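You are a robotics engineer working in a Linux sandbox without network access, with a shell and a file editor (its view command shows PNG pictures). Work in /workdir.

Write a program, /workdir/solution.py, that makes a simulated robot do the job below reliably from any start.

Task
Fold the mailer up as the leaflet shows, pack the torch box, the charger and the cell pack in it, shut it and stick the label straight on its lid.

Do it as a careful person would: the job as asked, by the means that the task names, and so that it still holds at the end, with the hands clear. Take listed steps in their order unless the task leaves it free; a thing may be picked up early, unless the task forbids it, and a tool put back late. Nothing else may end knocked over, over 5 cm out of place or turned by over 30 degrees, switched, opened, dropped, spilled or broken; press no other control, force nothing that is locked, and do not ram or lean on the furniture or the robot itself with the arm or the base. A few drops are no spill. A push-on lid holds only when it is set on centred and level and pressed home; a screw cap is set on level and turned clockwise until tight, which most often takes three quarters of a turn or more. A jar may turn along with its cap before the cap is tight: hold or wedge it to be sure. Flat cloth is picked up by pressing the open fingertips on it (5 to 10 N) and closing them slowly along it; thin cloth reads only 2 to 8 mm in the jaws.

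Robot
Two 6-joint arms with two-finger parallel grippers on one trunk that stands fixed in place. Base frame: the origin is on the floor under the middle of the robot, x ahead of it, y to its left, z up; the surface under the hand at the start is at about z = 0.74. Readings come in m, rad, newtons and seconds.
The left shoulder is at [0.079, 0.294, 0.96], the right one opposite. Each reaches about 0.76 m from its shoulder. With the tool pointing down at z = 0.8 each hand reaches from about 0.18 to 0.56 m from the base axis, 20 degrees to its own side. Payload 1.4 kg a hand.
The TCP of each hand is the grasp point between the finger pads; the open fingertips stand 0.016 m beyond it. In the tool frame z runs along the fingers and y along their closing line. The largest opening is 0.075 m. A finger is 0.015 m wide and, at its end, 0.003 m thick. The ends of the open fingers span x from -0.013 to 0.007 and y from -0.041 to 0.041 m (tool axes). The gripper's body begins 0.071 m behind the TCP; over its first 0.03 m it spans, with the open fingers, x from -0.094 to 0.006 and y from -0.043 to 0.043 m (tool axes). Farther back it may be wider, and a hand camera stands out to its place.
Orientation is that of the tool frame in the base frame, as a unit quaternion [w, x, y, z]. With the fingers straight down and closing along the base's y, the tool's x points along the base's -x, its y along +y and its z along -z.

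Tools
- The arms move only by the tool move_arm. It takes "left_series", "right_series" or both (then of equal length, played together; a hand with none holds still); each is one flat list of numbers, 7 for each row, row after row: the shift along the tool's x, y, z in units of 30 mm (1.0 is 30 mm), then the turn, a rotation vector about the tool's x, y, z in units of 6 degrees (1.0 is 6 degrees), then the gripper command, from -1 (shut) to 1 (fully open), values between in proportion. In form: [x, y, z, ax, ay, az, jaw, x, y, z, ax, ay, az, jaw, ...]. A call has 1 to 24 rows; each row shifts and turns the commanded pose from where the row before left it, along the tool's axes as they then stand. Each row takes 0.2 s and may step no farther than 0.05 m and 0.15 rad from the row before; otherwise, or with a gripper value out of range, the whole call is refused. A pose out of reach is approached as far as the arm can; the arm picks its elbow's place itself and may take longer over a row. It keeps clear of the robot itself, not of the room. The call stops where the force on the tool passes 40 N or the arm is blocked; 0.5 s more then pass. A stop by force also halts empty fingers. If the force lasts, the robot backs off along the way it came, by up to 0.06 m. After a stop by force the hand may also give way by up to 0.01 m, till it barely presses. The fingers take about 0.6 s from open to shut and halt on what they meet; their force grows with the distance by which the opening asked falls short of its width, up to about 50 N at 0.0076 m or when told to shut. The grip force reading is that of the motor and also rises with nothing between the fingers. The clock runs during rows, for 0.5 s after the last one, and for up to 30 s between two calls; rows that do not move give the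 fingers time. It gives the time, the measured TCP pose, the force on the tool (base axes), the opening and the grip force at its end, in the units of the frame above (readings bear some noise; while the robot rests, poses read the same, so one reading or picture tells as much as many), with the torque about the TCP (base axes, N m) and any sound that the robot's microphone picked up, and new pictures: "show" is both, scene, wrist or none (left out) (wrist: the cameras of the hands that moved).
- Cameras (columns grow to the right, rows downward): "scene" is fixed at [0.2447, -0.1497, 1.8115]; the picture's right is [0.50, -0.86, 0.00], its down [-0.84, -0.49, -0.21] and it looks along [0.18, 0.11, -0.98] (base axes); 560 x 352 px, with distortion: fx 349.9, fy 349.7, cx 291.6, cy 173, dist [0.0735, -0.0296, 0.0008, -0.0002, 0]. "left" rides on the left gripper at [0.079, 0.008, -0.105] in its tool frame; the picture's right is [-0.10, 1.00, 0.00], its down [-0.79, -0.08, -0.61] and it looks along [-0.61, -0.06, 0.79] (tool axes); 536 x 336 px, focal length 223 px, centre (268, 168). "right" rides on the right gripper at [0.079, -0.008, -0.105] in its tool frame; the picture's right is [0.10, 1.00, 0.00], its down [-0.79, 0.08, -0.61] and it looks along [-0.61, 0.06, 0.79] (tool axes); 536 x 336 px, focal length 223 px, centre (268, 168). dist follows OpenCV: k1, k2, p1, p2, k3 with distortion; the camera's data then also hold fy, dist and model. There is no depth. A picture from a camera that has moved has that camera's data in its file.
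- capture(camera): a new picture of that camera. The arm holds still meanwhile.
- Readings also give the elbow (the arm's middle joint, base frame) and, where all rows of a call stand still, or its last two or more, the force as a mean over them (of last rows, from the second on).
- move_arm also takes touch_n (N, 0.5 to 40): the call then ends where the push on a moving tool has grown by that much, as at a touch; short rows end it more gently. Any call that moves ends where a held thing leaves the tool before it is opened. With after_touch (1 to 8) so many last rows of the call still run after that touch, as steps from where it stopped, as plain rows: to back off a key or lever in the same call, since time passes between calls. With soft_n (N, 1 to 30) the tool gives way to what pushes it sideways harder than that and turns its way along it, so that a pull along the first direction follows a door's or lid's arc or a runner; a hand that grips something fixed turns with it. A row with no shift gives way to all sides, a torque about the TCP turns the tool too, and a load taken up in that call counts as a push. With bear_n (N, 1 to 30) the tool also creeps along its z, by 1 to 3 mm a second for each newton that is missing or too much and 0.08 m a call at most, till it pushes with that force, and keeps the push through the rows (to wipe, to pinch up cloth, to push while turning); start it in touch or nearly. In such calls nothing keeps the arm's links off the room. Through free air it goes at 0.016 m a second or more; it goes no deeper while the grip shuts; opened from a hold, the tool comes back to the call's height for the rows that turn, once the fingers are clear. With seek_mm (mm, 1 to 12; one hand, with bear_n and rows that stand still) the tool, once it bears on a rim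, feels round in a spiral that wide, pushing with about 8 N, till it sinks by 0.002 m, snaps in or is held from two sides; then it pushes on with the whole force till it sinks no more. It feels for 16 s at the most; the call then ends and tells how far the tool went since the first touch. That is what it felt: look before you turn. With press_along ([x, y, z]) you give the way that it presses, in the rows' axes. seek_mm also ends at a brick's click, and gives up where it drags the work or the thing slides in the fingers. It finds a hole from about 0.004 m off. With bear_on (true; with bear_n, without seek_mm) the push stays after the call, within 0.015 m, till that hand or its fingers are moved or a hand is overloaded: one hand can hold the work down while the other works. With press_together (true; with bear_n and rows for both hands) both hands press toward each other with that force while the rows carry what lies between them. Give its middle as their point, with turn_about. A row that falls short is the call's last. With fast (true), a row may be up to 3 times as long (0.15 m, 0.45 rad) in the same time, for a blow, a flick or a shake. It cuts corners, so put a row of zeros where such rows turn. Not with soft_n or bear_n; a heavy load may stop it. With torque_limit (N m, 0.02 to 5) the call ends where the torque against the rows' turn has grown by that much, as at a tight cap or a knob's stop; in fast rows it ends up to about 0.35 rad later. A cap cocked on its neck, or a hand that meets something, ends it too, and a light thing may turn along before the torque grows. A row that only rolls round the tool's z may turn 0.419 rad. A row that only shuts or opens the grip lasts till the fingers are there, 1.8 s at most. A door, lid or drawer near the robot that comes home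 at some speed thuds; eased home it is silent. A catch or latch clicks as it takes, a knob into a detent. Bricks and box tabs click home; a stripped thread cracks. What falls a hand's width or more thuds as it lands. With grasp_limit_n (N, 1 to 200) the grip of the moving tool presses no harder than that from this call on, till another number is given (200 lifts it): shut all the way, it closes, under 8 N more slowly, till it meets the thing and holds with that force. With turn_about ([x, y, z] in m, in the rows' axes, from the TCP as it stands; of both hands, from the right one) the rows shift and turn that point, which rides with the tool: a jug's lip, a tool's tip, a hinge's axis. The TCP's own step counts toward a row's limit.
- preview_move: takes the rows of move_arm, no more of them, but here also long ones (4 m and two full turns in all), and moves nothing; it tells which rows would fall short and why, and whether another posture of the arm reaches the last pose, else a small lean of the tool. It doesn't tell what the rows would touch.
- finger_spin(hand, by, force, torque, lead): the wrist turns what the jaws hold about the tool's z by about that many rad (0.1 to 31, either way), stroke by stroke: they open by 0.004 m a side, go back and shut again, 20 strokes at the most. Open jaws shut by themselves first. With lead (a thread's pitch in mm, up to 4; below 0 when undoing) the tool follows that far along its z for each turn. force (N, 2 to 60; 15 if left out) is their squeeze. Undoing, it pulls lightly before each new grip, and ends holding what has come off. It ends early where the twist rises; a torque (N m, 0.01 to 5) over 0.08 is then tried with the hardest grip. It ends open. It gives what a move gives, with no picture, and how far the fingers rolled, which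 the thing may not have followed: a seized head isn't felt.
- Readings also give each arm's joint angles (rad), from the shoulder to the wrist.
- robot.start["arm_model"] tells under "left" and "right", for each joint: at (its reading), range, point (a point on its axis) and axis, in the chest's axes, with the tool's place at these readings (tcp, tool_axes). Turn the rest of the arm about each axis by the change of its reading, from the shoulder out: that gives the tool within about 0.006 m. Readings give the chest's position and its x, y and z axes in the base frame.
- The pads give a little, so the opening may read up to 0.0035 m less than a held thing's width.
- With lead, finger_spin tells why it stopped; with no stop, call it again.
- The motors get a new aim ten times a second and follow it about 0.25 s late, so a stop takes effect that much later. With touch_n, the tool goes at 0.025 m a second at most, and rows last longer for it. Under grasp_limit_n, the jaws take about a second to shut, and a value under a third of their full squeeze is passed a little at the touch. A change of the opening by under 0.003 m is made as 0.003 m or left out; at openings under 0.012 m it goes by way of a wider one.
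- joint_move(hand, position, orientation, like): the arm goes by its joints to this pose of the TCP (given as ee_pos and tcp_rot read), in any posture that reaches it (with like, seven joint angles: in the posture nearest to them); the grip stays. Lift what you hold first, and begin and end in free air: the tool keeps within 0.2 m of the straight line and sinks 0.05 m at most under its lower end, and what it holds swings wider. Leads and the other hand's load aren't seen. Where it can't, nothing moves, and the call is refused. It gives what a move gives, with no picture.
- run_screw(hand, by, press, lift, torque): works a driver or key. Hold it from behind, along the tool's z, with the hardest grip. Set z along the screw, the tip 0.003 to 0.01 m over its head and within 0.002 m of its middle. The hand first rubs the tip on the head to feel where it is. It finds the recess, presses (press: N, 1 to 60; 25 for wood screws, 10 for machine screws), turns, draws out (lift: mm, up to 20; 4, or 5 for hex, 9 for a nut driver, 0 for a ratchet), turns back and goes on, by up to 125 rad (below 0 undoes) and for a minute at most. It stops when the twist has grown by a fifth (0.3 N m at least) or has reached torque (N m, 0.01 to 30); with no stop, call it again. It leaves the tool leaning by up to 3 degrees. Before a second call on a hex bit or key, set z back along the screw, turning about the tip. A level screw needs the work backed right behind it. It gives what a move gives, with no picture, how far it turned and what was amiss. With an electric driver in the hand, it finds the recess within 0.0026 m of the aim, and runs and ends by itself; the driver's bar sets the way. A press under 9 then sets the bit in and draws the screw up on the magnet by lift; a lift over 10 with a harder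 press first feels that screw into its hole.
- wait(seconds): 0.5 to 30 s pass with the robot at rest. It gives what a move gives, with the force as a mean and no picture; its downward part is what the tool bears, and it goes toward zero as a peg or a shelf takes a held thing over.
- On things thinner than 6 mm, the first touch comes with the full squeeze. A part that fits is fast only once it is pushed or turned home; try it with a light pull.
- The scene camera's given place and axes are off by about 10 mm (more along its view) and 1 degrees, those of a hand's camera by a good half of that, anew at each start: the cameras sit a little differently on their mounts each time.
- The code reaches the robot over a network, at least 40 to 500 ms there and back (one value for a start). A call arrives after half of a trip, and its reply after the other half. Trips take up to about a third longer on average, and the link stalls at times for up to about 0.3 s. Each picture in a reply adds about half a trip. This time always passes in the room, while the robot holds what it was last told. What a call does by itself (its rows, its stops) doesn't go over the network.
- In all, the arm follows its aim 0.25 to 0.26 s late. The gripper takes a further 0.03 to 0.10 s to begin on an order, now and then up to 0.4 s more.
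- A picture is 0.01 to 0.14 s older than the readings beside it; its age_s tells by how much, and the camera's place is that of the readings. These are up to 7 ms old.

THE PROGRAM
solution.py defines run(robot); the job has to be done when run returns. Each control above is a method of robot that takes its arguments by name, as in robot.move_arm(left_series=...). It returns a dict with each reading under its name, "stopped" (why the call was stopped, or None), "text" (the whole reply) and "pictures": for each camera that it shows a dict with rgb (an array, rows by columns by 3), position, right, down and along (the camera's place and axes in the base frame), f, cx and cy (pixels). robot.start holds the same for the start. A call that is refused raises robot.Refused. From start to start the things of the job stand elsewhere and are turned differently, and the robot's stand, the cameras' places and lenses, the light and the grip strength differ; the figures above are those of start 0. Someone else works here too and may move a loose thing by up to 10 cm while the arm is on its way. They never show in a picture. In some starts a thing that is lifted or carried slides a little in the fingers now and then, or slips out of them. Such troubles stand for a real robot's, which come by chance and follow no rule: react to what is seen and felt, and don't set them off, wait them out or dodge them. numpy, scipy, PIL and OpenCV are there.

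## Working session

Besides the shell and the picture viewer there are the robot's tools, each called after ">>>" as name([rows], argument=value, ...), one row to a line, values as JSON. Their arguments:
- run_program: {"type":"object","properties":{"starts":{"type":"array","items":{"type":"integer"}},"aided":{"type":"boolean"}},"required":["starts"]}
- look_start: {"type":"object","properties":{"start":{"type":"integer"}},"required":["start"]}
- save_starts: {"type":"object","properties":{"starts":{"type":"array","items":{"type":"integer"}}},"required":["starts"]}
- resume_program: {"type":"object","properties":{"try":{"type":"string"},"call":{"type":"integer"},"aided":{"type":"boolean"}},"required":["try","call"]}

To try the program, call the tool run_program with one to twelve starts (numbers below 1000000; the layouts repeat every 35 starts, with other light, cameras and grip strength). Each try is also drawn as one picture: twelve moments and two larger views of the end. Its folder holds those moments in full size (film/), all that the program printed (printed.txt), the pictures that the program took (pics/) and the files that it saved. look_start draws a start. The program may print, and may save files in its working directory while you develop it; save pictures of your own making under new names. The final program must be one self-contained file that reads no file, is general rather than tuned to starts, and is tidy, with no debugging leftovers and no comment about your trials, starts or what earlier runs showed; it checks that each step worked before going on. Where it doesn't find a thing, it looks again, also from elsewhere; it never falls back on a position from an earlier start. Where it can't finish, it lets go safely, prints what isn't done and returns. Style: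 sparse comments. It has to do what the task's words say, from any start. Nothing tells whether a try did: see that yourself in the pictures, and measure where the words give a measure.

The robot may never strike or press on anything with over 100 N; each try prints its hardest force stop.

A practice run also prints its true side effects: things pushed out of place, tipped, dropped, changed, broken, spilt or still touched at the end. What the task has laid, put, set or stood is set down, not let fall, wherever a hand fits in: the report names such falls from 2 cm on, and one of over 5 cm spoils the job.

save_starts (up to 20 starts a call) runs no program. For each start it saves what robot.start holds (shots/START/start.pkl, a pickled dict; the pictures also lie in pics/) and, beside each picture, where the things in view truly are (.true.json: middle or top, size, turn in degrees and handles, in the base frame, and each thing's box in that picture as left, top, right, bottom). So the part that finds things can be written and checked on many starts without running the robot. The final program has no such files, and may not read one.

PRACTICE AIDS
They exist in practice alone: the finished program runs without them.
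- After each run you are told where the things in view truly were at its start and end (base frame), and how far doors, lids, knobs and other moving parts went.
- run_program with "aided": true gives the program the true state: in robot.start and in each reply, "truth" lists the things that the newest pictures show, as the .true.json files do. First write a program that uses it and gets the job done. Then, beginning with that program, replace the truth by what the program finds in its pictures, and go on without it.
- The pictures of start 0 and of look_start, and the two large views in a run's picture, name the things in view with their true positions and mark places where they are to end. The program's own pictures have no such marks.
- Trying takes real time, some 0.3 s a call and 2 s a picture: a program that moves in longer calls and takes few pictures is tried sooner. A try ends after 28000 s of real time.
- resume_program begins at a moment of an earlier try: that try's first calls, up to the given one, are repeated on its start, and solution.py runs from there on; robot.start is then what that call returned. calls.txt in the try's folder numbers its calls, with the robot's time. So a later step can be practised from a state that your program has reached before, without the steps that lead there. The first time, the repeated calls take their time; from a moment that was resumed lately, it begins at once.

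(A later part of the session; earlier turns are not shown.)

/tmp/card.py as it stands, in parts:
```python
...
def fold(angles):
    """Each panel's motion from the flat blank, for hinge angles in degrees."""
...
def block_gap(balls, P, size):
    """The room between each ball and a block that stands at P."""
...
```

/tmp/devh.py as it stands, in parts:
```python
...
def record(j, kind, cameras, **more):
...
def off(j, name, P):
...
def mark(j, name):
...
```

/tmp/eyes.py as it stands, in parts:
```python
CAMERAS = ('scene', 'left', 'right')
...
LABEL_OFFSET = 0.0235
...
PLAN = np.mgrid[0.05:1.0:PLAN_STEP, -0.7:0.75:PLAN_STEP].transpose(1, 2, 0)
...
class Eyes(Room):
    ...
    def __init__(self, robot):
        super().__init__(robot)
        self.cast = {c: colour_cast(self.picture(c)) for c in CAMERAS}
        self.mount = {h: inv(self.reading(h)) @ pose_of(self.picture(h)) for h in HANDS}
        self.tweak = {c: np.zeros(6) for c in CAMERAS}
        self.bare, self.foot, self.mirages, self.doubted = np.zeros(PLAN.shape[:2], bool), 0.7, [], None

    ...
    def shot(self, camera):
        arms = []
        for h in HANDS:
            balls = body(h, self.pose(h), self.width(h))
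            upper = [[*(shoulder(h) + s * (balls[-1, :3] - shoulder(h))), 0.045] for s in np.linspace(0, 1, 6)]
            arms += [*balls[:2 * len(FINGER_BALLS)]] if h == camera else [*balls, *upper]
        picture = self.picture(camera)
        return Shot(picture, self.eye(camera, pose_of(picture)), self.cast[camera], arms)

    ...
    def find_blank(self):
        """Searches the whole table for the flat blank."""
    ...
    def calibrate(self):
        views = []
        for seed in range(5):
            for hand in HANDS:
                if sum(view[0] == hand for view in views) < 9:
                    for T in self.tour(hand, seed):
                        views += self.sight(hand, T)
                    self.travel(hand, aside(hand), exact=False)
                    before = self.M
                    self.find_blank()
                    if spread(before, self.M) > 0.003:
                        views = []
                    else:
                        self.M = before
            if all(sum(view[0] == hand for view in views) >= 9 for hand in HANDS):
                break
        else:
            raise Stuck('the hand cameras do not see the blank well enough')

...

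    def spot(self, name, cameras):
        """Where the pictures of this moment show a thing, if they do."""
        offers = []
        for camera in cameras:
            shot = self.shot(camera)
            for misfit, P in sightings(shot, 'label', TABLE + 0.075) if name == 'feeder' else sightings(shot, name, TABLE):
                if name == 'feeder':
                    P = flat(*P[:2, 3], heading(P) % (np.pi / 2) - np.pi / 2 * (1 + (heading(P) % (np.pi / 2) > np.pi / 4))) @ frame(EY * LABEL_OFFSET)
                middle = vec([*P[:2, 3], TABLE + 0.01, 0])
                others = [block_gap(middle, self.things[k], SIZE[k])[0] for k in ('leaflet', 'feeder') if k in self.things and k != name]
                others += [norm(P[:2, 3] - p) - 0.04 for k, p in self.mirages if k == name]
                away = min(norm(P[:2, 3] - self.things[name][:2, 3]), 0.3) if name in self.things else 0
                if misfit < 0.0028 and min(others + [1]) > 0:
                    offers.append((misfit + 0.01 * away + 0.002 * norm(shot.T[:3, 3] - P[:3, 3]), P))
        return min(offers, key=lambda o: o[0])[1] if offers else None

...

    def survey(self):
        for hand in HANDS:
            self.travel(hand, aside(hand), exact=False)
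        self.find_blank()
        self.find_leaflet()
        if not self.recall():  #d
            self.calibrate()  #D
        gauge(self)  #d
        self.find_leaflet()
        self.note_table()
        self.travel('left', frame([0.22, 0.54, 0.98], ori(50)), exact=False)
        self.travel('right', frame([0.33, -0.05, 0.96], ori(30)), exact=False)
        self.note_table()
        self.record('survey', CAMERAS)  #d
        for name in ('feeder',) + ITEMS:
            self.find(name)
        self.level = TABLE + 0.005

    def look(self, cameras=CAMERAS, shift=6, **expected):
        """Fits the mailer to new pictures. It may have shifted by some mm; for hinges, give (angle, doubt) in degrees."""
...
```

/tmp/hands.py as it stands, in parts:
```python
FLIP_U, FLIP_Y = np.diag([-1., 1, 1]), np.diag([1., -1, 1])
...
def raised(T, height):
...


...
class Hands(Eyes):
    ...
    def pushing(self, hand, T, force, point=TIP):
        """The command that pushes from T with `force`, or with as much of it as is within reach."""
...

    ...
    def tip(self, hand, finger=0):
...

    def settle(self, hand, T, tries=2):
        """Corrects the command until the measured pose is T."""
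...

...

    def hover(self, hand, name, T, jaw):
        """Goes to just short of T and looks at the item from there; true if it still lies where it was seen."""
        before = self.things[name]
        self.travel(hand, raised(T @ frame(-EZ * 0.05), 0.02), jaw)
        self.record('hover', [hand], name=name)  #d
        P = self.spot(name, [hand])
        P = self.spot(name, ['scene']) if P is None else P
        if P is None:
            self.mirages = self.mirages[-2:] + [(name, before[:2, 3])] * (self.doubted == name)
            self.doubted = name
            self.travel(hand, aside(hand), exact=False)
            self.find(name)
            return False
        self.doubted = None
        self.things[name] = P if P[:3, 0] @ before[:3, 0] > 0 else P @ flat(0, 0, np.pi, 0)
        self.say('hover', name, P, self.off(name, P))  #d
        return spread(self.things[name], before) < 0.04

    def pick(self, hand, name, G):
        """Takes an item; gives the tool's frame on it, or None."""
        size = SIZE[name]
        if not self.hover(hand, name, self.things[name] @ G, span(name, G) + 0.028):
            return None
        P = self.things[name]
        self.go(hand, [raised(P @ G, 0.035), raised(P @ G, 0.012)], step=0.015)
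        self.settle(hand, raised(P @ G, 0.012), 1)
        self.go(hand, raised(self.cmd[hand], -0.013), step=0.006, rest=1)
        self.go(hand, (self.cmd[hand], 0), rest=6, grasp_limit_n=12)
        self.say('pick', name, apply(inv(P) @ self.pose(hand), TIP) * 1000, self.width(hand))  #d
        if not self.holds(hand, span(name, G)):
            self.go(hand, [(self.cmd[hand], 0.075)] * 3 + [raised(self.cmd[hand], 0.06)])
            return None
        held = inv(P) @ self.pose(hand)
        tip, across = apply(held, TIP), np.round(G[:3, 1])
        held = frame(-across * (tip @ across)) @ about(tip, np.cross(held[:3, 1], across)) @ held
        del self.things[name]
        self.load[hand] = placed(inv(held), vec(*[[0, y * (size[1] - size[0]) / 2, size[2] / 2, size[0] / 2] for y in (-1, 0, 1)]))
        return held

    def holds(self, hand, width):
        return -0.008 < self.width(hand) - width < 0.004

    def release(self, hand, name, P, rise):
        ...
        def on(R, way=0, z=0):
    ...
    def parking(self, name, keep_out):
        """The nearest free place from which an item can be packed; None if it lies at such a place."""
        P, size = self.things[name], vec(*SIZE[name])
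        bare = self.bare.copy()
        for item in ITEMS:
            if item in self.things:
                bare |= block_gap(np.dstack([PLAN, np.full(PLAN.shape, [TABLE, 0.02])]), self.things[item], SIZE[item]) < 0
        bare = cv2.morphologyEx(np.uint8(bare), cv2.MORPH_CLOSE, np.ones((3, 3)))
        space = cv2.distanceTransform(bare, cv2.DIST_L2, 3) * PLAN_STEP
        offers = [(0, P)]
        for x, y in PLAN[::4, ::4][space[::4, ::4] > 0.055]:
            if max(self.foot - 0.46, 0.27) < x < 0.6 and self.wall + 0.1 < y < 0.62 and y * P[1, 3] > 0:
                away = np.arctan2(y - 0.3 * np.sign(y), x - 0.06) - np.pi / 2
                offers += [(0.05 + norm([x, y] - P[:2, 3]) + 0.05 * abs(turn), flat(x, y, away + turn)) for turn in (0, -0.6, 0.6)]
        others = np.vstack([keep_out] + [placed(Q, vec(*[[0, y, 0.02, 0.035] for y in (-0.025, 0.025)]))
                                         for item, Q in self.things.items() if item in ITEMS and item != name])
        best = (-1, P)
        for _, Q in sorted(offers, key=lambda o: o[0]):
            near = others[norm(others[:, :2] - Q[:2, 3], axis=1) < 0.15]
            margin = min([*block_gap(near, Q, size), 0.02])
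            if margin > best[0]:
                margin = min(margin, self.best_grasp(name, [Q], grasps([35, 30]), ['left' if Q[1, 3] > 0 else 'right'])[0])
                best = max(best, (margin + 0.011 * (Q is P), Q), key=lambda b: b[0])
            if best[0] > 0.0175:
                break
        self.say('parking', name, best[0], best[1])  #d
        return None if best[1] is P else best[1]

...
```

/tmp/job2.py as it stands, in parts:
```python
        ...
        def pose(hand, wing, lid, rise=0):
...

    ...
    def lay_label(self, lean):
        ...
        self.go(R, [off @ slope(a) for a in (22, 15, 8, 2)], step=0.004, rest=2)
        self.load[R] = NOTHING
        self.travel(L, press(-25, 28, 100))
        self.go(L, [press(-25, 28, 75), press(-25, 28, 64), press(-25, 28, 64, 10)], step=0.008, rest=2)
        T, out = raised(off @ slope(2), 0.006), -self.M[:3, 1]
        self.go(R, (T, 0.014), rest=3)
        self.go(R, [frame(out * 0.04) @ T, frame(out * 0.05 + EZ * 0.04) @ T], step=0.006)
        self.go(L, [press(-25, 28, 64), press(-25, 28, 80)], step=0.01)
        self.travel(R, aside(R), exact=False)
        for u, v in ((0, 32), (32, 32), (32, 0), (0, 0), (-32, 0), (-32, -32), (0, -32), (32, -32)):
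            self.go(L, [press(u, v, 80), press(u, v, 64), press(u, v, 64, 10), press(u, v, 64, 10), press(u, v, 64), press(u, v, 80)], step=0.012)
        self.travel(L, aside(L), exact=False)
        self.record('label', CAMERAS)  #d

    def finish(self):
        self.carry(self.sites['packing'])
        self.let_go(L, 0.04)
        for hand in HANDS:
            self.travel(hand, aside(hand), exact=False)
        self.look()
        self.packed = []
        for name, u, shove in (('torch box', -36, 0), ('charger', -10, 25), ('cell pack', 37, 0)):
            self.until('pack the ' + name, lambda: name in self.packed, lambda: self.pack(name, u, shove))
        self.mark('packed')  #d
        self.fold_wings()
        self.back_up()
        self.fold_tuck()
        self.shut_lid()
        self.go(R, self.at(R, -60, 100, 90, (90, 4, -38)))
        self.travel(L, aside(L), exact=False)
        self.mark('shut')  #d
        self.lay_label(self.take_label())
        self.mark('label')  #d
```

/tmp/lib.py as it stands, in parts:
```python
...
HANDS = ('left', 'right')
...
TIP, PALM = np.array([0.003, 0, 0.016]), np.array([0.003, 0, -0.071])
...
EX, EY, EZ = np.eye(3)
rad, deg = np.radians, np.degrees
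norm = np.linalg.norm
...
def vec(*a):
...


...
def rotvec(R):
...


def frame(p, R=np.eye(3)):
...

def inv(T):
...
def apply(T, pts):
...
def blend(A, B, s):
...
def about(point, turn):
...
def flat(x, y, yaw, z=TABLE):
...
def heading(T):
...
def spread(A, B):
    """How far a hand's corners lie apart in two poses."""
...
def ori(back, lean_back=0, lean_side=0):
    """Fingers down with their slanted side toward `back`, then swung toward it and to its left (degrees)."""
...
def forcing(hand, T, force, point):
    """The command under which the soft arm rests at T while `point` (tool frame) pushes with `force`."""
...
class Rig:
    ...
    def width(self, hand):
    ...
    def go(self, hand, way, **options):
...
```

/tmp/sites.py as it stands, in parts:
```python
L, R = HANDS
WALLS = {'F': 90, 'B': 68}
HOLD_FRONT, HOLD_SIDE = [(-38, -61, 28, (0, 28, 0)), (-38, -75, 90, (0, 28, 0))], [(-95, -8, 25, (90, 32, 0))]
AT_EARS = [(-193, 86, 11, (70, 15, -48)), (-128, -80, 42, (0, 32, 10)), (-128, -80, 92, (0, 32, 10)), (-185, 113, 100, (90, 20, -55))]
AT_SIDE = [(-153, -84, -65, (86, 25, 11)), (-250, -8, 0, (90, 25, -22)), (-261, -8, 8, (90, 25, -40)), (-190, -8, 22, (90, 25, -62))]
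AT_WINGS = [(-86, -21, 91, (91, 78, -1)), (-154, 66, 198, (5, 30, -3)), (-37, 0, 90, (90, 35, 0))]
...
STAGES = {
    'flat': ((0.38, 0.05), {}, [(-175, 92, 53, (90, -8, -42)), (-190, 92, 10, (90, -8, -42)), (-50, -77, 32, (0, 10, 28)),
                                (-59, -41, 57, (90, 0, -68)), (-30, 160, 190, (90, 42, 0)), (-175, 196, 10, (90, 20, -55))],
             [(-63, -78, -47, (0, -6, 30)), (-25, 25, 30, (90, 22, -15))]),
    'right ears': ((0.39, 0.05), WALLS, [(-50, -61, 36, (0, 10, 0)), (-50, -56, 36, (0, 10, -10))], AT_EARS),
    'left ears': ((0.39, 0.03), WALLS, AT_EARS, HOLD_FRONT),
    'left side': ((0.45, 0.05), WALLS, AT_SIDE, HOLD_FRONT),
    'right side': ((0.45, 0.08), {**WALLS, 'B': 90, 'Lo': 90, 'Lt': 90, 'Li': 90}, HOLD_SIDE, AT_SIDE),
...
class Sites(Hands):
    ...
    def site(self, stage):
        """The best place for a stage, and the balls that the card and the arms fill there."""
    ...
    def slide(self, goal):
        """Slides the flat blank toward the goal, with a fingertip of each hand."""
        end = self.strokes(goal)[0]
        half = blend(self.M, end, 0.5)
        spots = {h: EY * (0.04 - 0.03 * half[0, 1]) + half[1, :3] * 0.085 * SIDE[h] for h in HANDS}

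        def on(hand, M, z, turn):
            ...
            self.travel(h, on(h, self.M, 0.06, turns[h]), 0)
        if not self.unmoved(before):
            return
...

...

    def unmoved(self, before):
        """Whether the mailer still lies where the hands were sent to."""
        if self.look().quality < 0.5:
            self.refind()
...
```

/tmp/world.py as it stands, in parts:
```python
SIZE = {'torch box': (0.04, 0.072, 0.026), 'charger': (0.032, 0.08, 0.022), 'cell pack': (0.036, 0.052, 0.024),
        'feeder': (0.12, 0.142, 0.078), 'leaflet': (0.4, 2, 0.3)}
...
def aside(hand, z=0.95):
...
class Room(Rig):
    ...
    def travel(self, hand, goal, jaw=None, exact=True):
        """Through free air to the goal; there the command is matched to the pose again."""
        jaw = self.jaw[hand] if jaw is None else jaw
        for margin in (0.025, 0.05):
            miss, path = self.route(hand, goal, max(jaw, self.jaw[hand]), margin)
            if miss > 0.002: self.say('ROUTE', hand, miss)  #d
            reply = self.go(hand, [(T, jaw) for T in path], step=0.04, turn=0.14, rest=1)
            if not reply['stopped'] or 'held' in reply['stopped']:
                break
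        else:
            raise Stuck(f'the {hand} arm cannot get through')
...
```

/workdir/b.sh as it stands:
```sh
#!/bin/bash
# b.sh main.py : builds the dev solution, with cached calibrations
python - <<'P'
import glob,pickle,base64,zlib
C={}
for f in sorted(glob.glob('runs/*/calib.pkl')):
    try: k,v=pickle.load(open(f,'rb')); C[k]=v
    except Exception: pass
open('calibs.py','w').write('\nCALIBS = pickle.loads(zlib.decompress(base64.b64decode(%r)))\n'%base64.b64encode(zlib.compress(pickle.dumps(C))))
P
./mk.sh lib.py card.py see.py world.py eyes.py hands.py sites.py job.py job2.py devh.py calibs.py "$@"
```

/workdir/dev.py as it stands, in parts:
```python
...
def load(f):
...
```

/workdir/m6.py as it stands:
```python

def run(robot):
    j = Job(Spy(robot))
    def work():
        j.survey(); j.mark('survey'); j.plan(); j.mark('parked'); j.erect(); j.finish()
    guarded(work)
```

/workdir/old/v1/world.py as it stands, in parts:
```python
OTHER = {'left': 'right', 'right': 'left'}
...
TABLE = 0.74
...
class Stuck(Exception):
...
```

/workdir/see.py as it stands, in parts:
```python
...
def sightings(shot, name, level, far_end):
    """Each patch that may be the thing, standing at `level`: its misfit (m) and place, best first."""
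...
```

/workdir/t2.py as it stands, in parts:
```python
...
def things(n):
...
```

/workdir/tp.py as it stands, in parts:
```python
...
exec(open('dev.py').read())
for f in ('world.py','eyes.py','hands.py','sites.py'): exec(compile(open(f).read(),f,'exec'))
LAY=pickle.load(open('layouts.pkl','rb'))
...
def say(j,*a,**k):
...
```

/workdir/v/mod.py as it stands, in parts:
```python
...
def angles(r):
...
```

```bash
cd /workdir && ls runs | grep -E '^(039|04[0-9]|05[0-9])' | tr '\n' ' '; echo; cut -c1-220 runs/039_*/printed.txt | head -30; grep -n "def fold_back" -A32 old/v2/job.py | head -60
```

```text
039_start1 040_start1 041_start1 042_start1 043_start1 044_start1 045_start1 046_start1 046_start16 046_start9 047_start1 048_start1 049_start1 050_start1 051_start1 052_start1 053_start1 054_start1 055_start1 056_start1 057_start1 058_start1 059_start1 
pin r 27 22 3.8 c 104 -70 -66 F -3 1 19  |395 13 741 y-88 t0
ear l -138 87 55.2 c -141 85 56 F 0 3 -1 eLB=21 |395 13 741 y-88 t0
grip 0.0110 l -101 95 10.9 c -104 92 9 F -1 7 -2 eLB=42 |395 13 741 y-88 t0
off l -146 76 72.5 c -150 73 72 F 1 2 -2 B=18 eLB=22 |394 13 741 y-88 t0
pin r 45 -42 4.8 c 73 -108 -72 F -1 3 20 B=17 eLB=22 |398 13 741 y-87 t0
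in l -93 210 7.1 c -80 197 3 F -3 0 0 B=19 eLB=22 wL=2 |401 11 741 y-90 t0
60 l -65 141 107.4 c -58 129 120 F -2 6 -3 B=58 lid=6 eLB=22 wL=23 |406 7 742 y-95 t0
120 l -60 12 124.0 c -58 -6 120 F -1 6 0 Ro=2 B=111 lid=18 eRF=2 eLB=22 wL=14 |405 7 744 y-95 t2
135 l -58 -5 113.2 c -58 -34 98 F -2 7 4 Ro=2 B=115 lid=26 tuck=-7 eRF=2 eLB=21 eRB=-1 wL=14 |405 7 745 y-95 t2
148 l -59 -22 100.9 c -58 -53 75 F -3 3 8 Ro=1 B=133 lid=3 tuck=-19 eRF=1 eRB=-1 wL=14 |404 7 741 y-94 t0
back l -188 112 129.8 c -190 110 130 F 2 -1 -1 Ro=1 B=66 eRF=1 eLB=10 eRB=-1 wL=14 |404 7 741 y-94 t0
tipped r 20 175 126.7 c 20 177 118 F 2 -2 -0 B=56 lid=9 tuck=-6 eLB=10 eRB=-1 wL=14 |407 6 761 y-94 t18
101:    def fold_back(self):
102-        g, L, R = self.g, 'left', 'right'
103-        self.unpin(R)
104-        self.look()
105-        low = (0, -7, 42)
106-        g.travel(left=self.at(L, -190, 170, 70, (90, 20, -55)), right=self.at(R, -50, -42, 50, low), jaw=0)
107-        self.pin(R, -50, -42, low)
108-        r, turn = 135, (90, 20, -55)
109-        self.go(L, [self.at(L, u, 61.5 + r, z, turn) for u, z in ((-175, 20), (-160, 3), (-80, 3))], step=0.01); log(g, L, self.M, 'in')
110-
111-        def arc(a):
112-            k = np.interp(a, [25, 60], [0, 1])
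113-            return self.at(L, -80 + 22 * min(1, a / 60), 61.5 + r * np.cos(rad(a)), r * np.sin(rad(a)) + 3, (90, 20 * max(0, 1 - a / 60), -55 - 15 * k))
114-        self.go(L, [arc(a) for a in (10, 20, 30, 45, 60, 75, 90, 105, 122)], step=0.02, show='scene'); log(g, L, self.M, 122)
115-        g.move(left=[arc(130), arc(135), arc(146)], right=[frame(EZ * 0.004) @ g.pose(R), self.at(R, -70, -42, 20, low), self.at(R, -200, -42, 40, low)], step=0.03, show='scene'); log(g, L, self.M, 146)
116-        self.look()
117-        press = lambda z, force=0, u=-45: self.at(R, u, 24, z, (90, 5, -25), 0, (0, -0.2 * force, -force))
118-        self.go(R, [self.at(R, -200, 0, 110, (50, 0, 0)), press(110, 0, -150), press(90), press(50)], step=0.035, show='both'); log(g, R, self.M, 'above')
119-        for force in (5, 12, 20, 28):
120-            self.go(R, press(30, force), step=0.012, show='wrist'); log(g, R, self.M, force)
121-        self.go(R, [press(50), press(110), press(150, 0, -220)], step=0.03)
122-        self.go(L, [arc(a) for a in (135, 115, 90, 70)] + [self.at(L, -190, 110, 130, (90, 15, -55))], step=0.02, show='both'); log(g, L, self.M, 'back')
123-
124-    def fold_front(self, home):
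125-        g, L, R = self.g, 'left', 'right'
126-        self.look()
127-        B = self.angle['B']
128-
129-        def lid(a, n=5, u=-20):
130-            return self.at(R, u, 61.5 + 150 * np.cos(rad(a)) - n * np.sin(rad(a)), 150 * np.sin(rad(a)) + n * np.cos(rad(a)), (90, 50, 0))
131-
132-        def hold(tilt, bend, r=34):
133-            p = apply(about(vec(0, 0.0615, 0), -EX * rad(tilt)) @ fold({'F': bend})['F'], [0, -0.0615 - r / 1000, 0.0015]) * 1000
```

```bash
cd /workdir && python - <<'E'
s=open('eyes.py').read()
a=s.index('    def spot(self'); b=s.index('    def survey(self')
s=s[:a]+'''    def spot(self, name, cameras, within=1):
        """Where the pictures of this moment show a thing, if they do, within some way of where it was."""
        offers = []
        for camera in cameras:
            shot = self.shot(camera)
            for misfit, P in sightings(shot, *(('label', TABLE + 0.075) if name == 'feeder' else (name, TABLE)), self.foot - 0.006):
                if name == 'feeder':
                    P = flat(*P[:2, 3], (heading(P) + np.pi / 4) % (np.pi / 2) - 0.75 * np.pi) @ frame(EY * LABEL_OFFSET)
                if name != 'feeder' and block_gap(vec([*P[:2, 3], TABLE + 0.01, 0]), self.things['feeder'], SIZE['feeder'])[0] < 0:
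                    continue
                away = norm(P[:2, 3] - self.things[name][:2, 3]) if name in self.things else 0.05
                doubts = sum(k == name and norm(P[:2, 3] - p) < 0.04 for k, p in self.mirages)
                if away < within and misfit < np.interp(away, [0.02, 0.04, 0.14, 0.2], [0.0045, 0.0028, 0.0028, 0.002]):
                    offers.append((misfit + 0.01 * min(away, 0.3) + 0.002 * norm(shot.T[:3, 3] - P[:3, 3]) + 0.002 * doubts, P))
        return min(offers, key=lambda o: o[0])[1] if offers else None

    def stand_off(self, hand):
        if hand != self.holder and not len(self.load[hand]) and spread(self.cmd[hand], aside(hand)) > 0.01:
            self.travel(hand, aside(hand), exact=False)

    def find(self, name):
        """Looks for a thing, from other places too if need be."""
        side = 1 if name in ('torch box', 'charger') else -1
        if name in self.things:
            side = np.sign(self.things[name][1, 3])
        views = [(y, turn) for way in (side, -side) for y, turn in way * vec([0.36, 0], [0.12, 30], [0.4, -40], [0.02, -20])]
        for k, (y, turn) in enumerate([(0, 0)] + views):
            hand = 'left' if y > 0 else 'right'
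            if y and hand != self.holder and not len(self.load[hand]):
                if abs(y) < 0.2:
                    self.stand_off(OTHER[hand])
                self.travel(hand, frame([0.33, y, 0.96], ori(turn, 10)), 0.075, exact=False)
            P = self.spot(name, ('scene', hand) if y else CAMERAS, 0.15 if k < 2 else 1)
            if P is not None:
                self.say('found', name, P, self.off(name, P))  #d
                self.things[name] = P
                self.wall = min(self.wall, P[1, 3] - 0.11)
                return P
            self.record('miss', CAMERAS, name=name)  #d
        raise Stuck(f'the {name} is nowhere to be seen')

'''+s[b:]
s=s.replace("self.bare, self.foot, self.mirages, self.doubted = np.zeros(PLAN.shape[:2], bool), 0.7, [], None","self.bare, self.foot, self.mirages, self.holder = np.zeros(PLAN.shape[:2], bool), 0.7, [], None")
s=s.replace("""                    self.travel(hand, aside(hand), exact=False)
                    before""","""                    self.stand_off(hand)
                    before""")
s=s.replace("""        for hand in HANDS:
            self.travel(hand, aside(hand), exact=False)
        self.find_blank()""","""        for hand in HANDS:
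            self.stand_off(hand)
        self.find_blank()""")
open('eyes.py','w').write(s)

s=open('world.py').read()
s=s.replace("""        for margin in (0.025, 0.05):
""","""        for margin in (0.025, 0.045, 0.07):
""")
s=s.replace("""            if not reply['stopped'] or 'held' in reply['stopped']:
                break
""","""            if 'held' in reply['stopped'] if reply['stopped'] else spread(self.pose(hand), goal) < 0.04:
                break
""")
s=s.replace("step=0.04, turn=0.14, rest=1)","step=0.04, turn=0.14, rest=1, tries=1)")
open('world.py','w').write(s)

s=open('hands.py').read()
a=s.index('    def hover(self'); b=s.index('    def pick(self')
s=s[:a]+'''    def still_there(self, hand, name):
        """Looks at a thing from close by; true if it lies about where it was seen."""
        before = self.things[name]
        self.record('hover', [hand], name=name)  #d
        P = self.spot(name, [hand], 0.14)
        P = self.spot(name, ['scene'], 0.14) if P is None else P
        if P is None:
            self.mirages.append((name, before[:2, 3]))
            self.stand_off(hand)
            self.find(name)
            return False
        self.things[name] = P if P[:3, 0] @ before[:3, 0] > 0 else P @ flat(0, 0, np.pi, 0)
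        self.say('hover', name, P, self.off(name, P))  #d
        return spread(self.things[name], before) < 0.04

    def hover(self, hand, name, T, jaw):
        self.travel(hand, raised(T @ frame(-EZ * 0.05), 0.02), jaw)
        return self.still_there(hand, name)

'''+s[b:]
s=s.replace("""        P = self.things[name]
        self.go(hand, [raised(P @ G, 0.035), raised(P @ G, 0.012)], step=0.015)
        self.settle(hand, raised(P @ G, 0.012), 1)
        self.go(hand, raised(self.cmd[hand], -0.013), step=0.006, rest=1)
""","""        P = self.things[name]
        self.go(hand, raised(P @ G, 0.03), step=0.015, rest=1)
        again = self.spot(name, [hand], 0.14)
        self.record('hover', [hand], name=name)  #d
        if again is not None and norm(again[:2, 3] - P[:2, 3]) > 0.008:
            self.things[name] = again
            return None
        self.settle(hand, raised(P @ G, 0.03), 1)
        self.go(hand, raised(self.cmd[hand], -0.029), step=0.008, rest=1)
""")
s=s.replace("max(self.foot - 0.46, 0.27) < x < 0.6 and","max(self.foot - 0.46, 0.27) < x < 0.56 and")
s=s.replace("self.travel(hand, aside(hand), exact=False)","self.stand_off(hand)")
open('hands.py','w').write(s)

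s=open('sites.py').read()
a=s.index("HOLD_FRONT, HOLD_SIDE"); b=s.index("AT_SIDE = ")
s=s[:a]+'''HOLD_FRONT, HOLD_SIDE = [(-60, -61, 36, (0, 14, 0)), (-60, -56, 36, (0, 14, -10))], [(-95, -8, 25, (90, 32, 0))]
HOLD_EARS = [(-95, 35, 9, (90, 53, 0)), (-95, 35, 85, (90, 53, 0))]
AT_EARS = [(-185, 80, 14, (62, 14, -58)), (-133, 56, 27, (32, 42, -58)), (-128, -80, 42, (0, 32, 10)), (-128, -80, 92, (0, 32, 10))]
AT_LID = [(-185, 187, 54, (90, 13, -55)), (-58, 120, 120, (90, 0, -70)), (-58, 35, 112, (90, 0, -70))]
'''+s[b:]
s=s.replace("(-63, -78, -47, (0, -6, 30))","(-63, -78, -47, (0, -6, 25))")
s=s.replace("(-50, -77, 32, (0, 10, 28)),","(-60, -42, 119, (0, 14, 34)),")
s=s.replace("WALLS, [(-50, -61, 36, (0, 10, 0)), (-50, -56, 36, (0, 10, -10))], AT_EARS),","WALLS, HOLD_FRONT, AT_EARS + HOLD_EARS),")
s=s.replace("WALLS, AT_EARS, HOLD_FRONT),","WALLS, AT_EARS + AT_LID, HOLD_EARS + [(-120, -15, -30, (88, 42, 5))]),")
s=s.replace("'left side': ((0.45, 0.05), WALLS, AT_SIDE, HOLD_FRONT),","'left side': ((0.45, 0.05), {**WALLS, 'B': 90}, AT_SIDE, HOLD_EARS),")
s=s.replace("WALLS = {'F': 90, 'B': 68}","WALLS = {'F': 90, 'B': 60}")
s=s.replace("self.travel(hand, aside(hand), exact=False)","self.stand_off(hand)")
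open('sites.py','w').write(s)
s=open('job2.py').read()
s=s.replace("self.travel(hand, aside(hand), exact=False)","self.stand_off(hand)").replace("self.travel(L, aside(L), exact=False)","self.stand_off(L)").replace("self.travel(R, aside(R), exact=False)","self.stand_off(R)")
open('job2.py','w').write(s)
E
cat > job.py <<'E'


# The hand's lean along a back ear's way round its hinge, with the back wall at 55 and at 90 degrees.
EAR_ANGLES = (-18, 25, 70, 105, 140, 180)
EAR_TURNS = vec([(62, 14, -59), (30, 42, -59), (33, 51, -35), (28, 48, -9), (26, 45, 11), (26, 42, 30)],
                [(84, 14, -59), (48, 39, -50), (62, 52, -39), (43, 55, 2), (21, 42, 23), (11, 16, 44)])


class Job(Sites):
    def until(self, what, done, step, tries=3):
        for _ in range(tries):
            if done():
                return
            step()
        if not done():
            raise Stuck('could not ' + what)

    def land(self, hand, u, v, turn, finger=0):
        self.go(hand, self.at(hand, u, v, 16, turn, finger), step=0.02)
        self.go(hand, self.at(hand, u, v, -8, turn, finger), step=0.005, rest=1)
        return self.tip(hand, finger)[2]

    def pin(self, hand, u, v, turn, force=20):
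        self.land(hand, u, v, turn)
        self.go(hand, self.pushing(hand, self.pose(hand), -EZ * force), step=0.012, tries=0)
        self.say('pin', hand)  #d

    def unpin(self, hand, rise=0.04):
        self.go(hand, [raised(self.pose(hand), 0.003), raised(self.pose(hand), rise)], step=0.02)

    def on_panel(self, name, u, v, z=1.5, **angles):
        """Where a point of the flat blank now is (mm)."""
        return apply(fold({**self.angle, **angles})[name], vec(u, v, z) / 1000) * 1000

    def lift_ear(self):
        """Drags the left back ear up by its edge."""
        turn, finger, v = (90, 15, -12), 35, 85
        at = lambda u, z: self.at(L, u, v, z, turn, finger)
        z = self.land(L, -165, v, turn, finger)
        self.go(L, [at(-165, z - 3), at(-121, z - 3)], step=0.008)
        self.go(L, [at(-117, z + 20), at(-105, z + 45)])
        self.go(L, at(-175, z + 45), step=0.02)
        self.look(['scene', L], 3, eLB=(15, 10), B=(0, 2))
        self.say('ear', L, z)  #d

    def raise_back(self):
        """Turns the back wall up a little by its ear, and presses the ear flat again."""
        pin = (-25, 25, (90, 22, -15))
        self.travel(R, self.at(R, *pin[:2], 50, pin[2]), 0)
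        self.travel(L, self.at(L, -165, 85, 50, (90, 15, -12), 35), 0.07)
        if not self.unmoved():
            return
        self.pin(R, *pin)
        self.until('lift an ear', lambda: self.angle['eLB'] > 12, self.lift_ear, 4)
        turn, finger, v = (90, -8, -42), 20, 92
        self.go(L, (self.at(L, -190, v, 40, turn, finger), 0.04))
        z = self.land(L, -172, v, turn, finger)
        self.go(L, [self.at(L, u, v, z + 1, turn, finger) for u in (-165, -116)], step=0.008)
        G = self.at(L, -104, v, z + 12, turn)
        self.go(L, (G, 0), step=0.004, rest=3, grasp_limit_n=30)
        self.say('grip', L, z)  #d
        swing = lambda a: self.M @ fold({'B': a})['B'] @ inv(self.M) @ G
        self.go(L, [swing(a) for a in (15, 30, 45, 60, 45, 25)], step=0.008, turn=0.08)
        self.go(L, [(swing(25), 0.02), swing(25), swing(25) @ frame(-EZ * 0.07)], step=0.015)
        self.say('swung')  #d
        press = lambda v, z: self.at(L, -138, v, z, (90, 5, -20))
        self.go(L, [(press(74, 65), 0), press(74, 35)])
        self.go(L, press(77, 4), step=0.008, rest=1)
        self.say('flat', L)  #d
        self.go(L, [press(76, 40), press(85, 80)])
        self.unpin(R)
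        self.look(B=(16, 8), eLB=(5, 8))
        self.say('raised')  #d

    def behind_lid(self, a, force=0, out=0):
        """A finger behind the lid, on its way round the back wall's hinge."""
        s, c, r = np.sin(rad(a)), np.cos(rad(a)), np.interp(a, [50, 100], [135, 112])
        turn = (90, np.interp(a, [0, 60], [20, 0]), np.interp(a, [25, 60], [-55, -70]))
        return self.at(L, np.interp(a, [0, 60], [-80, -58]) - out, 61.5 + r * c, r * s + 3, turn, 0, (0, -force * s, force * c))

    def leave_lid(self, *angles):
        self.go(L, [self.behind_lid(a) for a in angles] + [self.behind_lid(angles[-1], out=125)], step=0.025)

    def fold_back(self):
        """Gets a finger under the lid and lays the back wall well over."""
        pin, first = (-50, -42, (0, -7, 36)), max(1, self.angle['B'] - 30)
        self.travel(R, self.at(R, *pin[:2], 50, pin[2]), 0)
        self.travel(L, raised(self.behind_lid(first, out=110), 0.04), 0)
        if not self.unmoved():
            return
        self.pin(R, *pin)
        self.go(L, [self.behind_lid(first + 6, out=95), self.behind_lid(first, out=80), self.behind_lid(first)], step=0.01)
        self.say('in', L)  #d
        self.go(L, [self.behind_lid(a, a / 40 * (a > 50)) for a in (10, 20, 30, 45, 60, 75, 90, 105, 120, 135) if a > first], step=0.02, rest=1)
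        self.say(135, L)  #d
        self.leave_lid(120, 100, 80, 60, 45)
        self.unpin(R)
        self.look(shift=10, B=(65, 10), lid=(5, 6), tuck=(0, 4), eLB=(5, 6), eRB=(0, 3), wL=(5, 6))
        self.say('back')  #d

    def tip_over(self):
        """Lays the mailer on its back."""
        B = self.angle['B']

        def lid(a, before=5, u=-20):
            s, c = np.sin(rad(a)), np.cos(rad(a))
            return self.at(L, u, 61.5 + 140 * c - before * s, 140 * s + before * c, (90, 42, 0))
        self.stand_off(R)
        self.travel(L, lid(B, 70, -40), 0)
        self.go(L, lid(B, 20))
        self.go(L, [lid(a) for a in (B - 15, B - 30, 20)], step=0.012)
        self.go(L, [self.at(L, -30, 160, 190, (90, 42, 0)), self.at(L, -220, 100, 230, (70, 30, 0))], step=0.04)
        self.look(shift=10, floor=(B - 6, 8), B=(B - 6, 8), lid=(0, 4))
        self.say('over')  #d

    def fold_front(self):
        """Takes the front wall of the mailer that lies on its back, and brings it down upright."""
        def hold(tilt, bend, r=34):
            return self.at(L, *self.on_panel('F', -60, -61.5 - r, floor=tilt, F=bend), (0, 14, 90 - tilt - bend))
        self.until('tip the mailer over', lambda: self.angle['floor'] > 30, self.tip_over)
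        t, F, B = (self.angle[k] for k in ('floor', 'F', 'B'))
        self.travel(L, hold(t, F, 100), 0.075)
        self.go(L, hold(t, F), step=0.025)
        self.go(L, (hold(t, F), 0), rest=4, grasp_limit_n=30)
        self.say('grip', L)  #d
        if not self.holds(L, 0.003, 0.002):
            self.go(L, [(hold(t, F), 0.075)] * 3 + [hold(t, F, 100)])
            self.look(shift=15, floor=(t, 15), B=(B, 8))
            return
        way, start = [], self.M
        for s in (0.2, 0.4, 0.6, 0.8, 1):
            self.M = blend(start, self.sites['right ears'], s)
            way.append(hold(t * (1 - s), F + s * (90 - F)))
        self.go(L, way + [hold(0, 100), hold(0, 90)], step=0.02)
        self.say('down', L)  #d
        self.settle(L, hold(0, 90))
        self.holder, self.grip = L, inv(self.M) @ hold(0, 90)
        self.follow()
        self.look(shift=8, F=(90, 3), B=(B, 8), floor=(0, 2))
        self.take_hold(L)

    def take_hold(self, hand):
        self.holder, self.grip = hand, inv(self.M) @ self.pose(hand)

    def follow(self):
        """The held mailer is where the hand has got to."""
        T = self.M @ self.grip
        D = self.pose(self.holder) @ inv(T)
        self.M = frame((apply(D, T[:3, 3]) - T[:3, 3]) * [1, 1, 0]) @ about(T[:3, 3], EZ * rotvec(D[:3, :3])[2]) @ self.M

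    def carry(self, stage):
        """Slides the held mailer to a stage's site."""
        goal, hand = self.sites[stage], self.holder
        if spread(self.M, goal) > 0.012:
            if spread(self.M, goal) > 0.04:
                self.stand_off(OTHER[hand])
            self.go(hand, [raised(blend(self.M, goal, s) @ self.grip, 0.002) for s in (0.25, 0.5, 0.75, 1)], step=0.02)
            self.settle(hand, goal @ self.grip)
            self.follow()

    def hold_side(self, hand, z=25):
        at = lambda z: self.at(hand, -95, -8, z, (90, 32, 0))
        self.travel(hand, at(95), 0.04)
        self.go(hand, at(z), step=0.02)
        self.go(hand, (at(z), 0), rest=6, grasp_limit_n=30)
        self.say('hold', hand)  #d
        self.take_hold(hand)

    def let_go(self, hand, jaw=0.04):
        T = self.pose(hand)
        self.go(hand, [(T, jaw), T, T, raised(T, 0.075)], step=0.025)
        if self.holder == hand:
            self.holder = None

    def round_ear(self, hand, wall, psi, rho=None):
        """A finger on an ear that stands at the angle psi."""
        v, rho = (81.5, rho or 42) if wall == 'B' else (-91.5, rho or 38)
        turn = (0, 32, np.interp(psi, [0, 90], [10, 0]))
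        if wall == 'B':
            turns = EAR_TURNS[0] + (EAR_TURNS[1] - EAR_TURNS[0]) * np.clip((self.angle['B'] - 55) / 35, 0, 1)
            turn = [np.interp(psi, EAR_ANGLES, column) for column in turns.T]
        return self.at(hand, *self.on_panel(wall, -95 - rho * np.cos(rad(psi)), v, 1.5 + rho * np.sin(rad(psi))), turn)

    def fold_ear(self, hand, wall):
        name = f'e{hand[0].upper()}{wall}'
        way, first = lambda *a: self.round_ear(hand, wall, *a), self.angle[name] - (22 if wall == 'B' else 30)
        if wall == 'B':
            self.travel(hand, raised(way(first + 8, 100), 0.02), 0)
            self.go(hand, [way(first + 6, 85), way(first)], step=0.02)
        else:
            self.travel(hand, raised(way(first), 0.06), 0)
        self.go(hand, [way(a) for a in np.linspace(first, 184 if wall == 'B' else 190, 11)], step=0.012)
        self.say(wall, hand)  #d
        self.go(hand, [way(160), way(130), way(130) @ frame(-EZ * 0.08) if wall == 'B' else raised(way(130), 0.06)], step=0.02)
        self.follow()
        self.look(['scene', hand], 3, B=(self.angle['B'] - 4, 8), **{name: (88, 12)})
        self.say('off')  #d

    def fold_ears(self, hand):
        for wall in 'BF':
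            self.until('fold in an ear', lambda: self.angle[f'e{hand[0].upper()}{wall}'] > 72, lambda: self.fold_ear(hand, wall))

    def astride_ears(self, z=9, force=0):
        return self.at(R, -95, 35, z, (90, 53, 0), 0, (0, 0, -force), PALM)

    def hold_ears(self):
        """The right hand clamps both right ears, its palm on the front one."""
        self.travel(R, self.astride_ears(85), 0.05)
        self.go(R, self.astride_ears(11), step=0.015)
        self.settle(R, self.astride_ears(11), 1)
        self.go(R, (raised(self.cmd[R], -0.004), 0), rest=6, grasp_limit_n=40)
        self.say('ears held', R)  #d
        self.follow()
        self.take_hold(R)

    def right_back(self):
        """Pushes the back wall upright while the clamp is eased."""
        first, T = self.angle['B'] - 30, self.cmd[R]
        self.travel(L, raised(self.behind_lid(first, out=115), 0.02), 0)
        self.go(L, [self.behind_lid(first, out=90), self.behind_lid(first), self.behind_lid(first + 12)], step=0.02)
        self.go(R, self.pushing(R, self.pose(R), -EZ * 16, PALM), step=0.015, rest=1)
        self.say('palm', R)  #d
        self.go(R, (self.cmd[R], 0.014), rest=1)
        self.go(L, [self.behind_lid(a, a / 30) for a in np.linspace(first + 20, 100, 5)], step=0.02, rest=1)
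        self.say('upright', L)  #d
        self.go(R, (self.cmd[R], 0), rest=4, grasp_limit_n=40)
        self.leave_lid(85, 70, 60)
        self.go(R, T, step=0.015, rest=1)
        self.follow()
        self.look(shift=5, B=(88, 8), F=(88, 5), lid=(5, 5), wL=(5, 8))
        self.take_hold(R)
        self.say('clamped', R)  #d

    def roll_side(self, hand):
        n = hand[0].upper()
        low, v = (90, 25, -22), -8
        self.travel(hand, self.at(hand, -250, v, 60, low), 0)
        self.look(['scene', hand], 3)
        z = self.land(hand, -248, v, low)
        self.go(hand, [self.at(hand, -248, v, z - 3, low), self.at(hand, -213, v, z - 3, low)], step=0.008)
        self.go(hand, [self.at(hand, u, v, z + h, low) for u, h in ((-207, 15), (-185, 35), (-160, 52), (-135, 58))], step=0.025)
        self.say('lift', hand)  #d

        def up(a, r=70, force=3):
            s, c = np.sin(rad(a)), np.cos(rad(a))
            return self.at(hand, -101 - r * c, v, r * s + 2, (90, 25, np.interp(a, [10, 90], [-40, -62])), 0, (force * s, 0, force * c))
        self.go(hand, [self.at(hand, -210, v, 80, low), self.at(hand, -265, v, 50, low)])
        self.follow()
        self.look(['scene', hand], 3, **{n + 'o': (10, 8), n + 't': (12, 10), n + 'i': (15, 12)})
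        self.say('out', hand)  #d
        self.go(hand, up(6, 160, 0), step=0.02)
        self.go(hand, [up(2, 150, 0), up(3, 73, 0)], step=0.012)
        self.say('in', hand)  #d
        self.go(hand, [up(a) for a in (15, 30, 45)], step=0.015)
        self.follow()
        self.go(hand, [up(65, 74), up(90, 74)], step=0.015)
        self.say('up', hand)  #d

        def roll(lean, jaw, z, force=4, u=-100):
            return self.at(hand, u, v, z, (90, 25 + 7 * (1 - lean / 65), -lean), jaw / 2, (force, 0, -3 * (lean < 60))), jaw / 1000
        self.go(hand, [up(45, 105, 0), roll(62, 70, 36, 0, -190)], rest=1)
        self.follow()
        self.look(['scene', hand], 3, **{n + 'o': (50, 12), n + 't': (self.angle[n + 't'], 8), n + 'i': (self.angle[n + 'i'], 8)})
        self.say('back', hand)  #d
        for way in ([(62, 70, 36, 0, -135), (62, 70, 38)], [(45, 62, 40)], [(25, 55, 40)], [(10, 48, 35), (0, 36, 28, 2)]):
            self.go(hand, [roll(*a) for a in way], step=0.012)
            self.say(way[-1][0], hand)  #d
        self.follow()
        T = self.at(hand, -95, v, 22, (90, 32, 0))
        for _ in range(3):
            self.go(hand, (T, 0), step=0.005, rest=6, grasp_limit_n=15)
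            self.say('pinch', hand)  #d
            if self.width(hand) < 0.0105 and not self.last['stopped']:
                break

    def lock(self, hand):
        """Pinches the rolled wall and presses its tabs home with the palm."""
        n = hand[0].upper()
        at = lambda z, force=0: self.at(hand, -95, 30, z, (90, 50, 0), 0, (0, 0, -force), PALM)
        clicks = self.clicks
        self.go(hand, (at(22), 0), step=0.006, rest=4, grasp_limit_n=10)
        self.say('lean', hand)  #d
        for _ in range(3):
            if self.width(hand) < 0.0105:
                break
            self.go(hand, (at(22), 0), rest=6, grasp_limit_n=25)
            self.say('pinch', hand)  #d
        for force in (8, 18, 26, 30, 33, 36):
            self.go(hand, (at(14, force), 0), step=0.01, rest=5, grasp_limit_n=10)
            self.say('palm', force, hand)  #d
            if self.clicks > clicks + 1 or self.last['stopped']:
                break
        self.go(hand, [at(20), (at(20), 0.04), at(20), raised(at(20), 0.07)], step=0.02)
        self.follow()
        self.look(B=(88, 5), F=(89, 3), **{n + 'o': (90, 8), n + 't': (82, 8), n + 'i': (98, 12), f'e{n}F': (90, 2), f'e{n}B': (90, 2)})
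        self.say('locked', self.clicks - clicks)  #d
        if self.angle[n + 't'] + self.angle[n + 'i'] < 165:
            raise Stuck('could not lock a side wall')

    def back_step(self):
        if self.angle['B'] > 10:
            self.fold_back()
        elif spread(self.M, self.sites['flat']) < 0.018:
            self.raise_back()
        else:
            self.slide(self.sites['flat'])

    def erect(self):
        self.until('fold up the back wall', lambda: self.angle['B'] > 50, self.back_step, 14)
        self.mark('back')  #d
        self.until('fold up the front wall', lambda: self.holder == L, self.fold_front)
        self.mark('front')  #d
        self.fold_ears(R)
        self.hold_ears()
        self.let_go(L, 0.05)
        self.carry('left ears')
        self.right_back()
        if min(self.angle['B'], self.angle['F']) < 80:
            raise Stuck('could not set the walls upright')
        self.mark('upright')  #d
        self.fold_ears(L)
        self.mark('ears')  #d
        self.carry('left side')
        self.roll_side(L)
        self.lock(L)
        self.mark('left')  #d
        self.hold_side(L)
        self.let_go(R, 0.03)
        self.carry('right side')
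        self.roll_side(R)
        self.lock(R)
        self.mark('right')  #d
E
python - <<'E'
s=open('/workdir/hands.py').read()
s=s.replace("""    def holds(self, hand, width):
        return -0.008 < self.width(hand) - width < 0.004
""","""    def holds(self, hand, width, give=0.008):
        return -give < self.width(hand) - width < 0.004
""")
open('/workdir/hands.py','w').write(s)
s=open('/workdir/sites.py').read()
s=s.replace('''    def unmoved(self, before):
        """Whether the mailer still lies where the hands were sent to."""
        if self''','''    def unmoved(self):
        """Whether the mailer still lies where the hands were sent to."""
        before = self.M
        if self''').replace("        before = self.M\n        for h in HANDS:\n            self.travel(h, on(h","        for h in HANDS:\n            self.travel(h, on(h").replace("self.unmoved(before)","self.unmoved()")
open('/workdir/sites.py','w').write(s)
s=open('/workdir/job2.py').read()
s=s.replace("self.carry(self.sites['packing'])","self.carry('packing')")
open('/workdir/job2.py','w').write(s)
E
cd /workdir; ./pr.sh <<'E'
exec(open('dev.py').read())
for f in ('world.py','eyes.py','hands.py','sites.py'): exec(compile(open(f).read(),f,'exec'))
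for y in (0.03,.1,.2):
  M=flat(.39,y,-np.pi/2); R_=FLIP_U@ori(90,53,0)@FLIP_Y; T=M@frame(vec(.095,.035,.009)-R_@TIP,R_)
  C=inv(M)@forcing('right',T,-EZ*16,PALM); print(apply(C,TIP)*1000, deg(rotvec(C[:3,:3]@R_.T)))
E
(python tp.py $(seq 0 17) > v/o1.txt & python tp.py $(seq 18 34) > v/o2.txt; wait); cat v/o1.txt v/o2.txt | cut -c1-200
```

```text
[133.8093 -15.0876 -43.9981] [-11.5544  -8.5563   1.3048]
[140.0587 -11.123  -50.2546] [-10.7422  -9.7365   1.4157]
[146.8945  -6.7091 -64.1283] [ -9.994  -11.0927   1.4169]
0 0.75 stay move move
1 0.75 stay move move
2 0.7000000000000001 move move move
3 0.7000000000000001 stay move move
4 0.7000000000000001 move move stay
5 0.7000000000000001 move move stay
6 0.75 move ce (426 -411 -3)>(418 -412 -107) m112 g8 move
7 0.8 stay stay stay
8 0.7000000000000001 stay move move
9 0.7000000000000001 move stay move
10 0.7000000000000001 move stay stay
11 0.7000000000000001 ce (256 -198 -74)>(274 -172 -25) m24 g12 move move
12 0.75 stay move move
13 0.75 stay move move
14 0.75 stay move stay
15 0.75 ce (227 -404 -120)>(306 -412 -149) m105 g10 stay move
16 0.75 move move move
17 0.75 stay move move
18 0.8 stay move move
19 0.75 stay stay move
20 0.8 stay move move
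21 0.75 stay move move
22 0.75 stay move stay
23 0.8 move move move
24 0.75 move stay move
25 0.75 move stay move
26 0.75 stay stay move
27 0.8 move move stay
28 0.65 flat (346 74 -90) 7/10 move stay move
29 0.7000000000000001 ce (271 -166 -99)>(274 -172 -25) m21 g8 move move
30 0.75 packing (386 92 -81) 7/10 move move move
31 0.65 flat (345 146 -90) 6/9 move move move
32 0.75 move move stay (416 241 -163)0
33 0.8 move move move
34 0.75 move move move
```

```bash
cd /workdir && sed -i 's/(-120, -15, -30, (88, 42, 5))/(-138, -12, -48, (90, 42, 9))/' sites.py && ./b.sh m6.py && python -m pyflakes solution.py 2>/dev/null | head
```

```text
built
```

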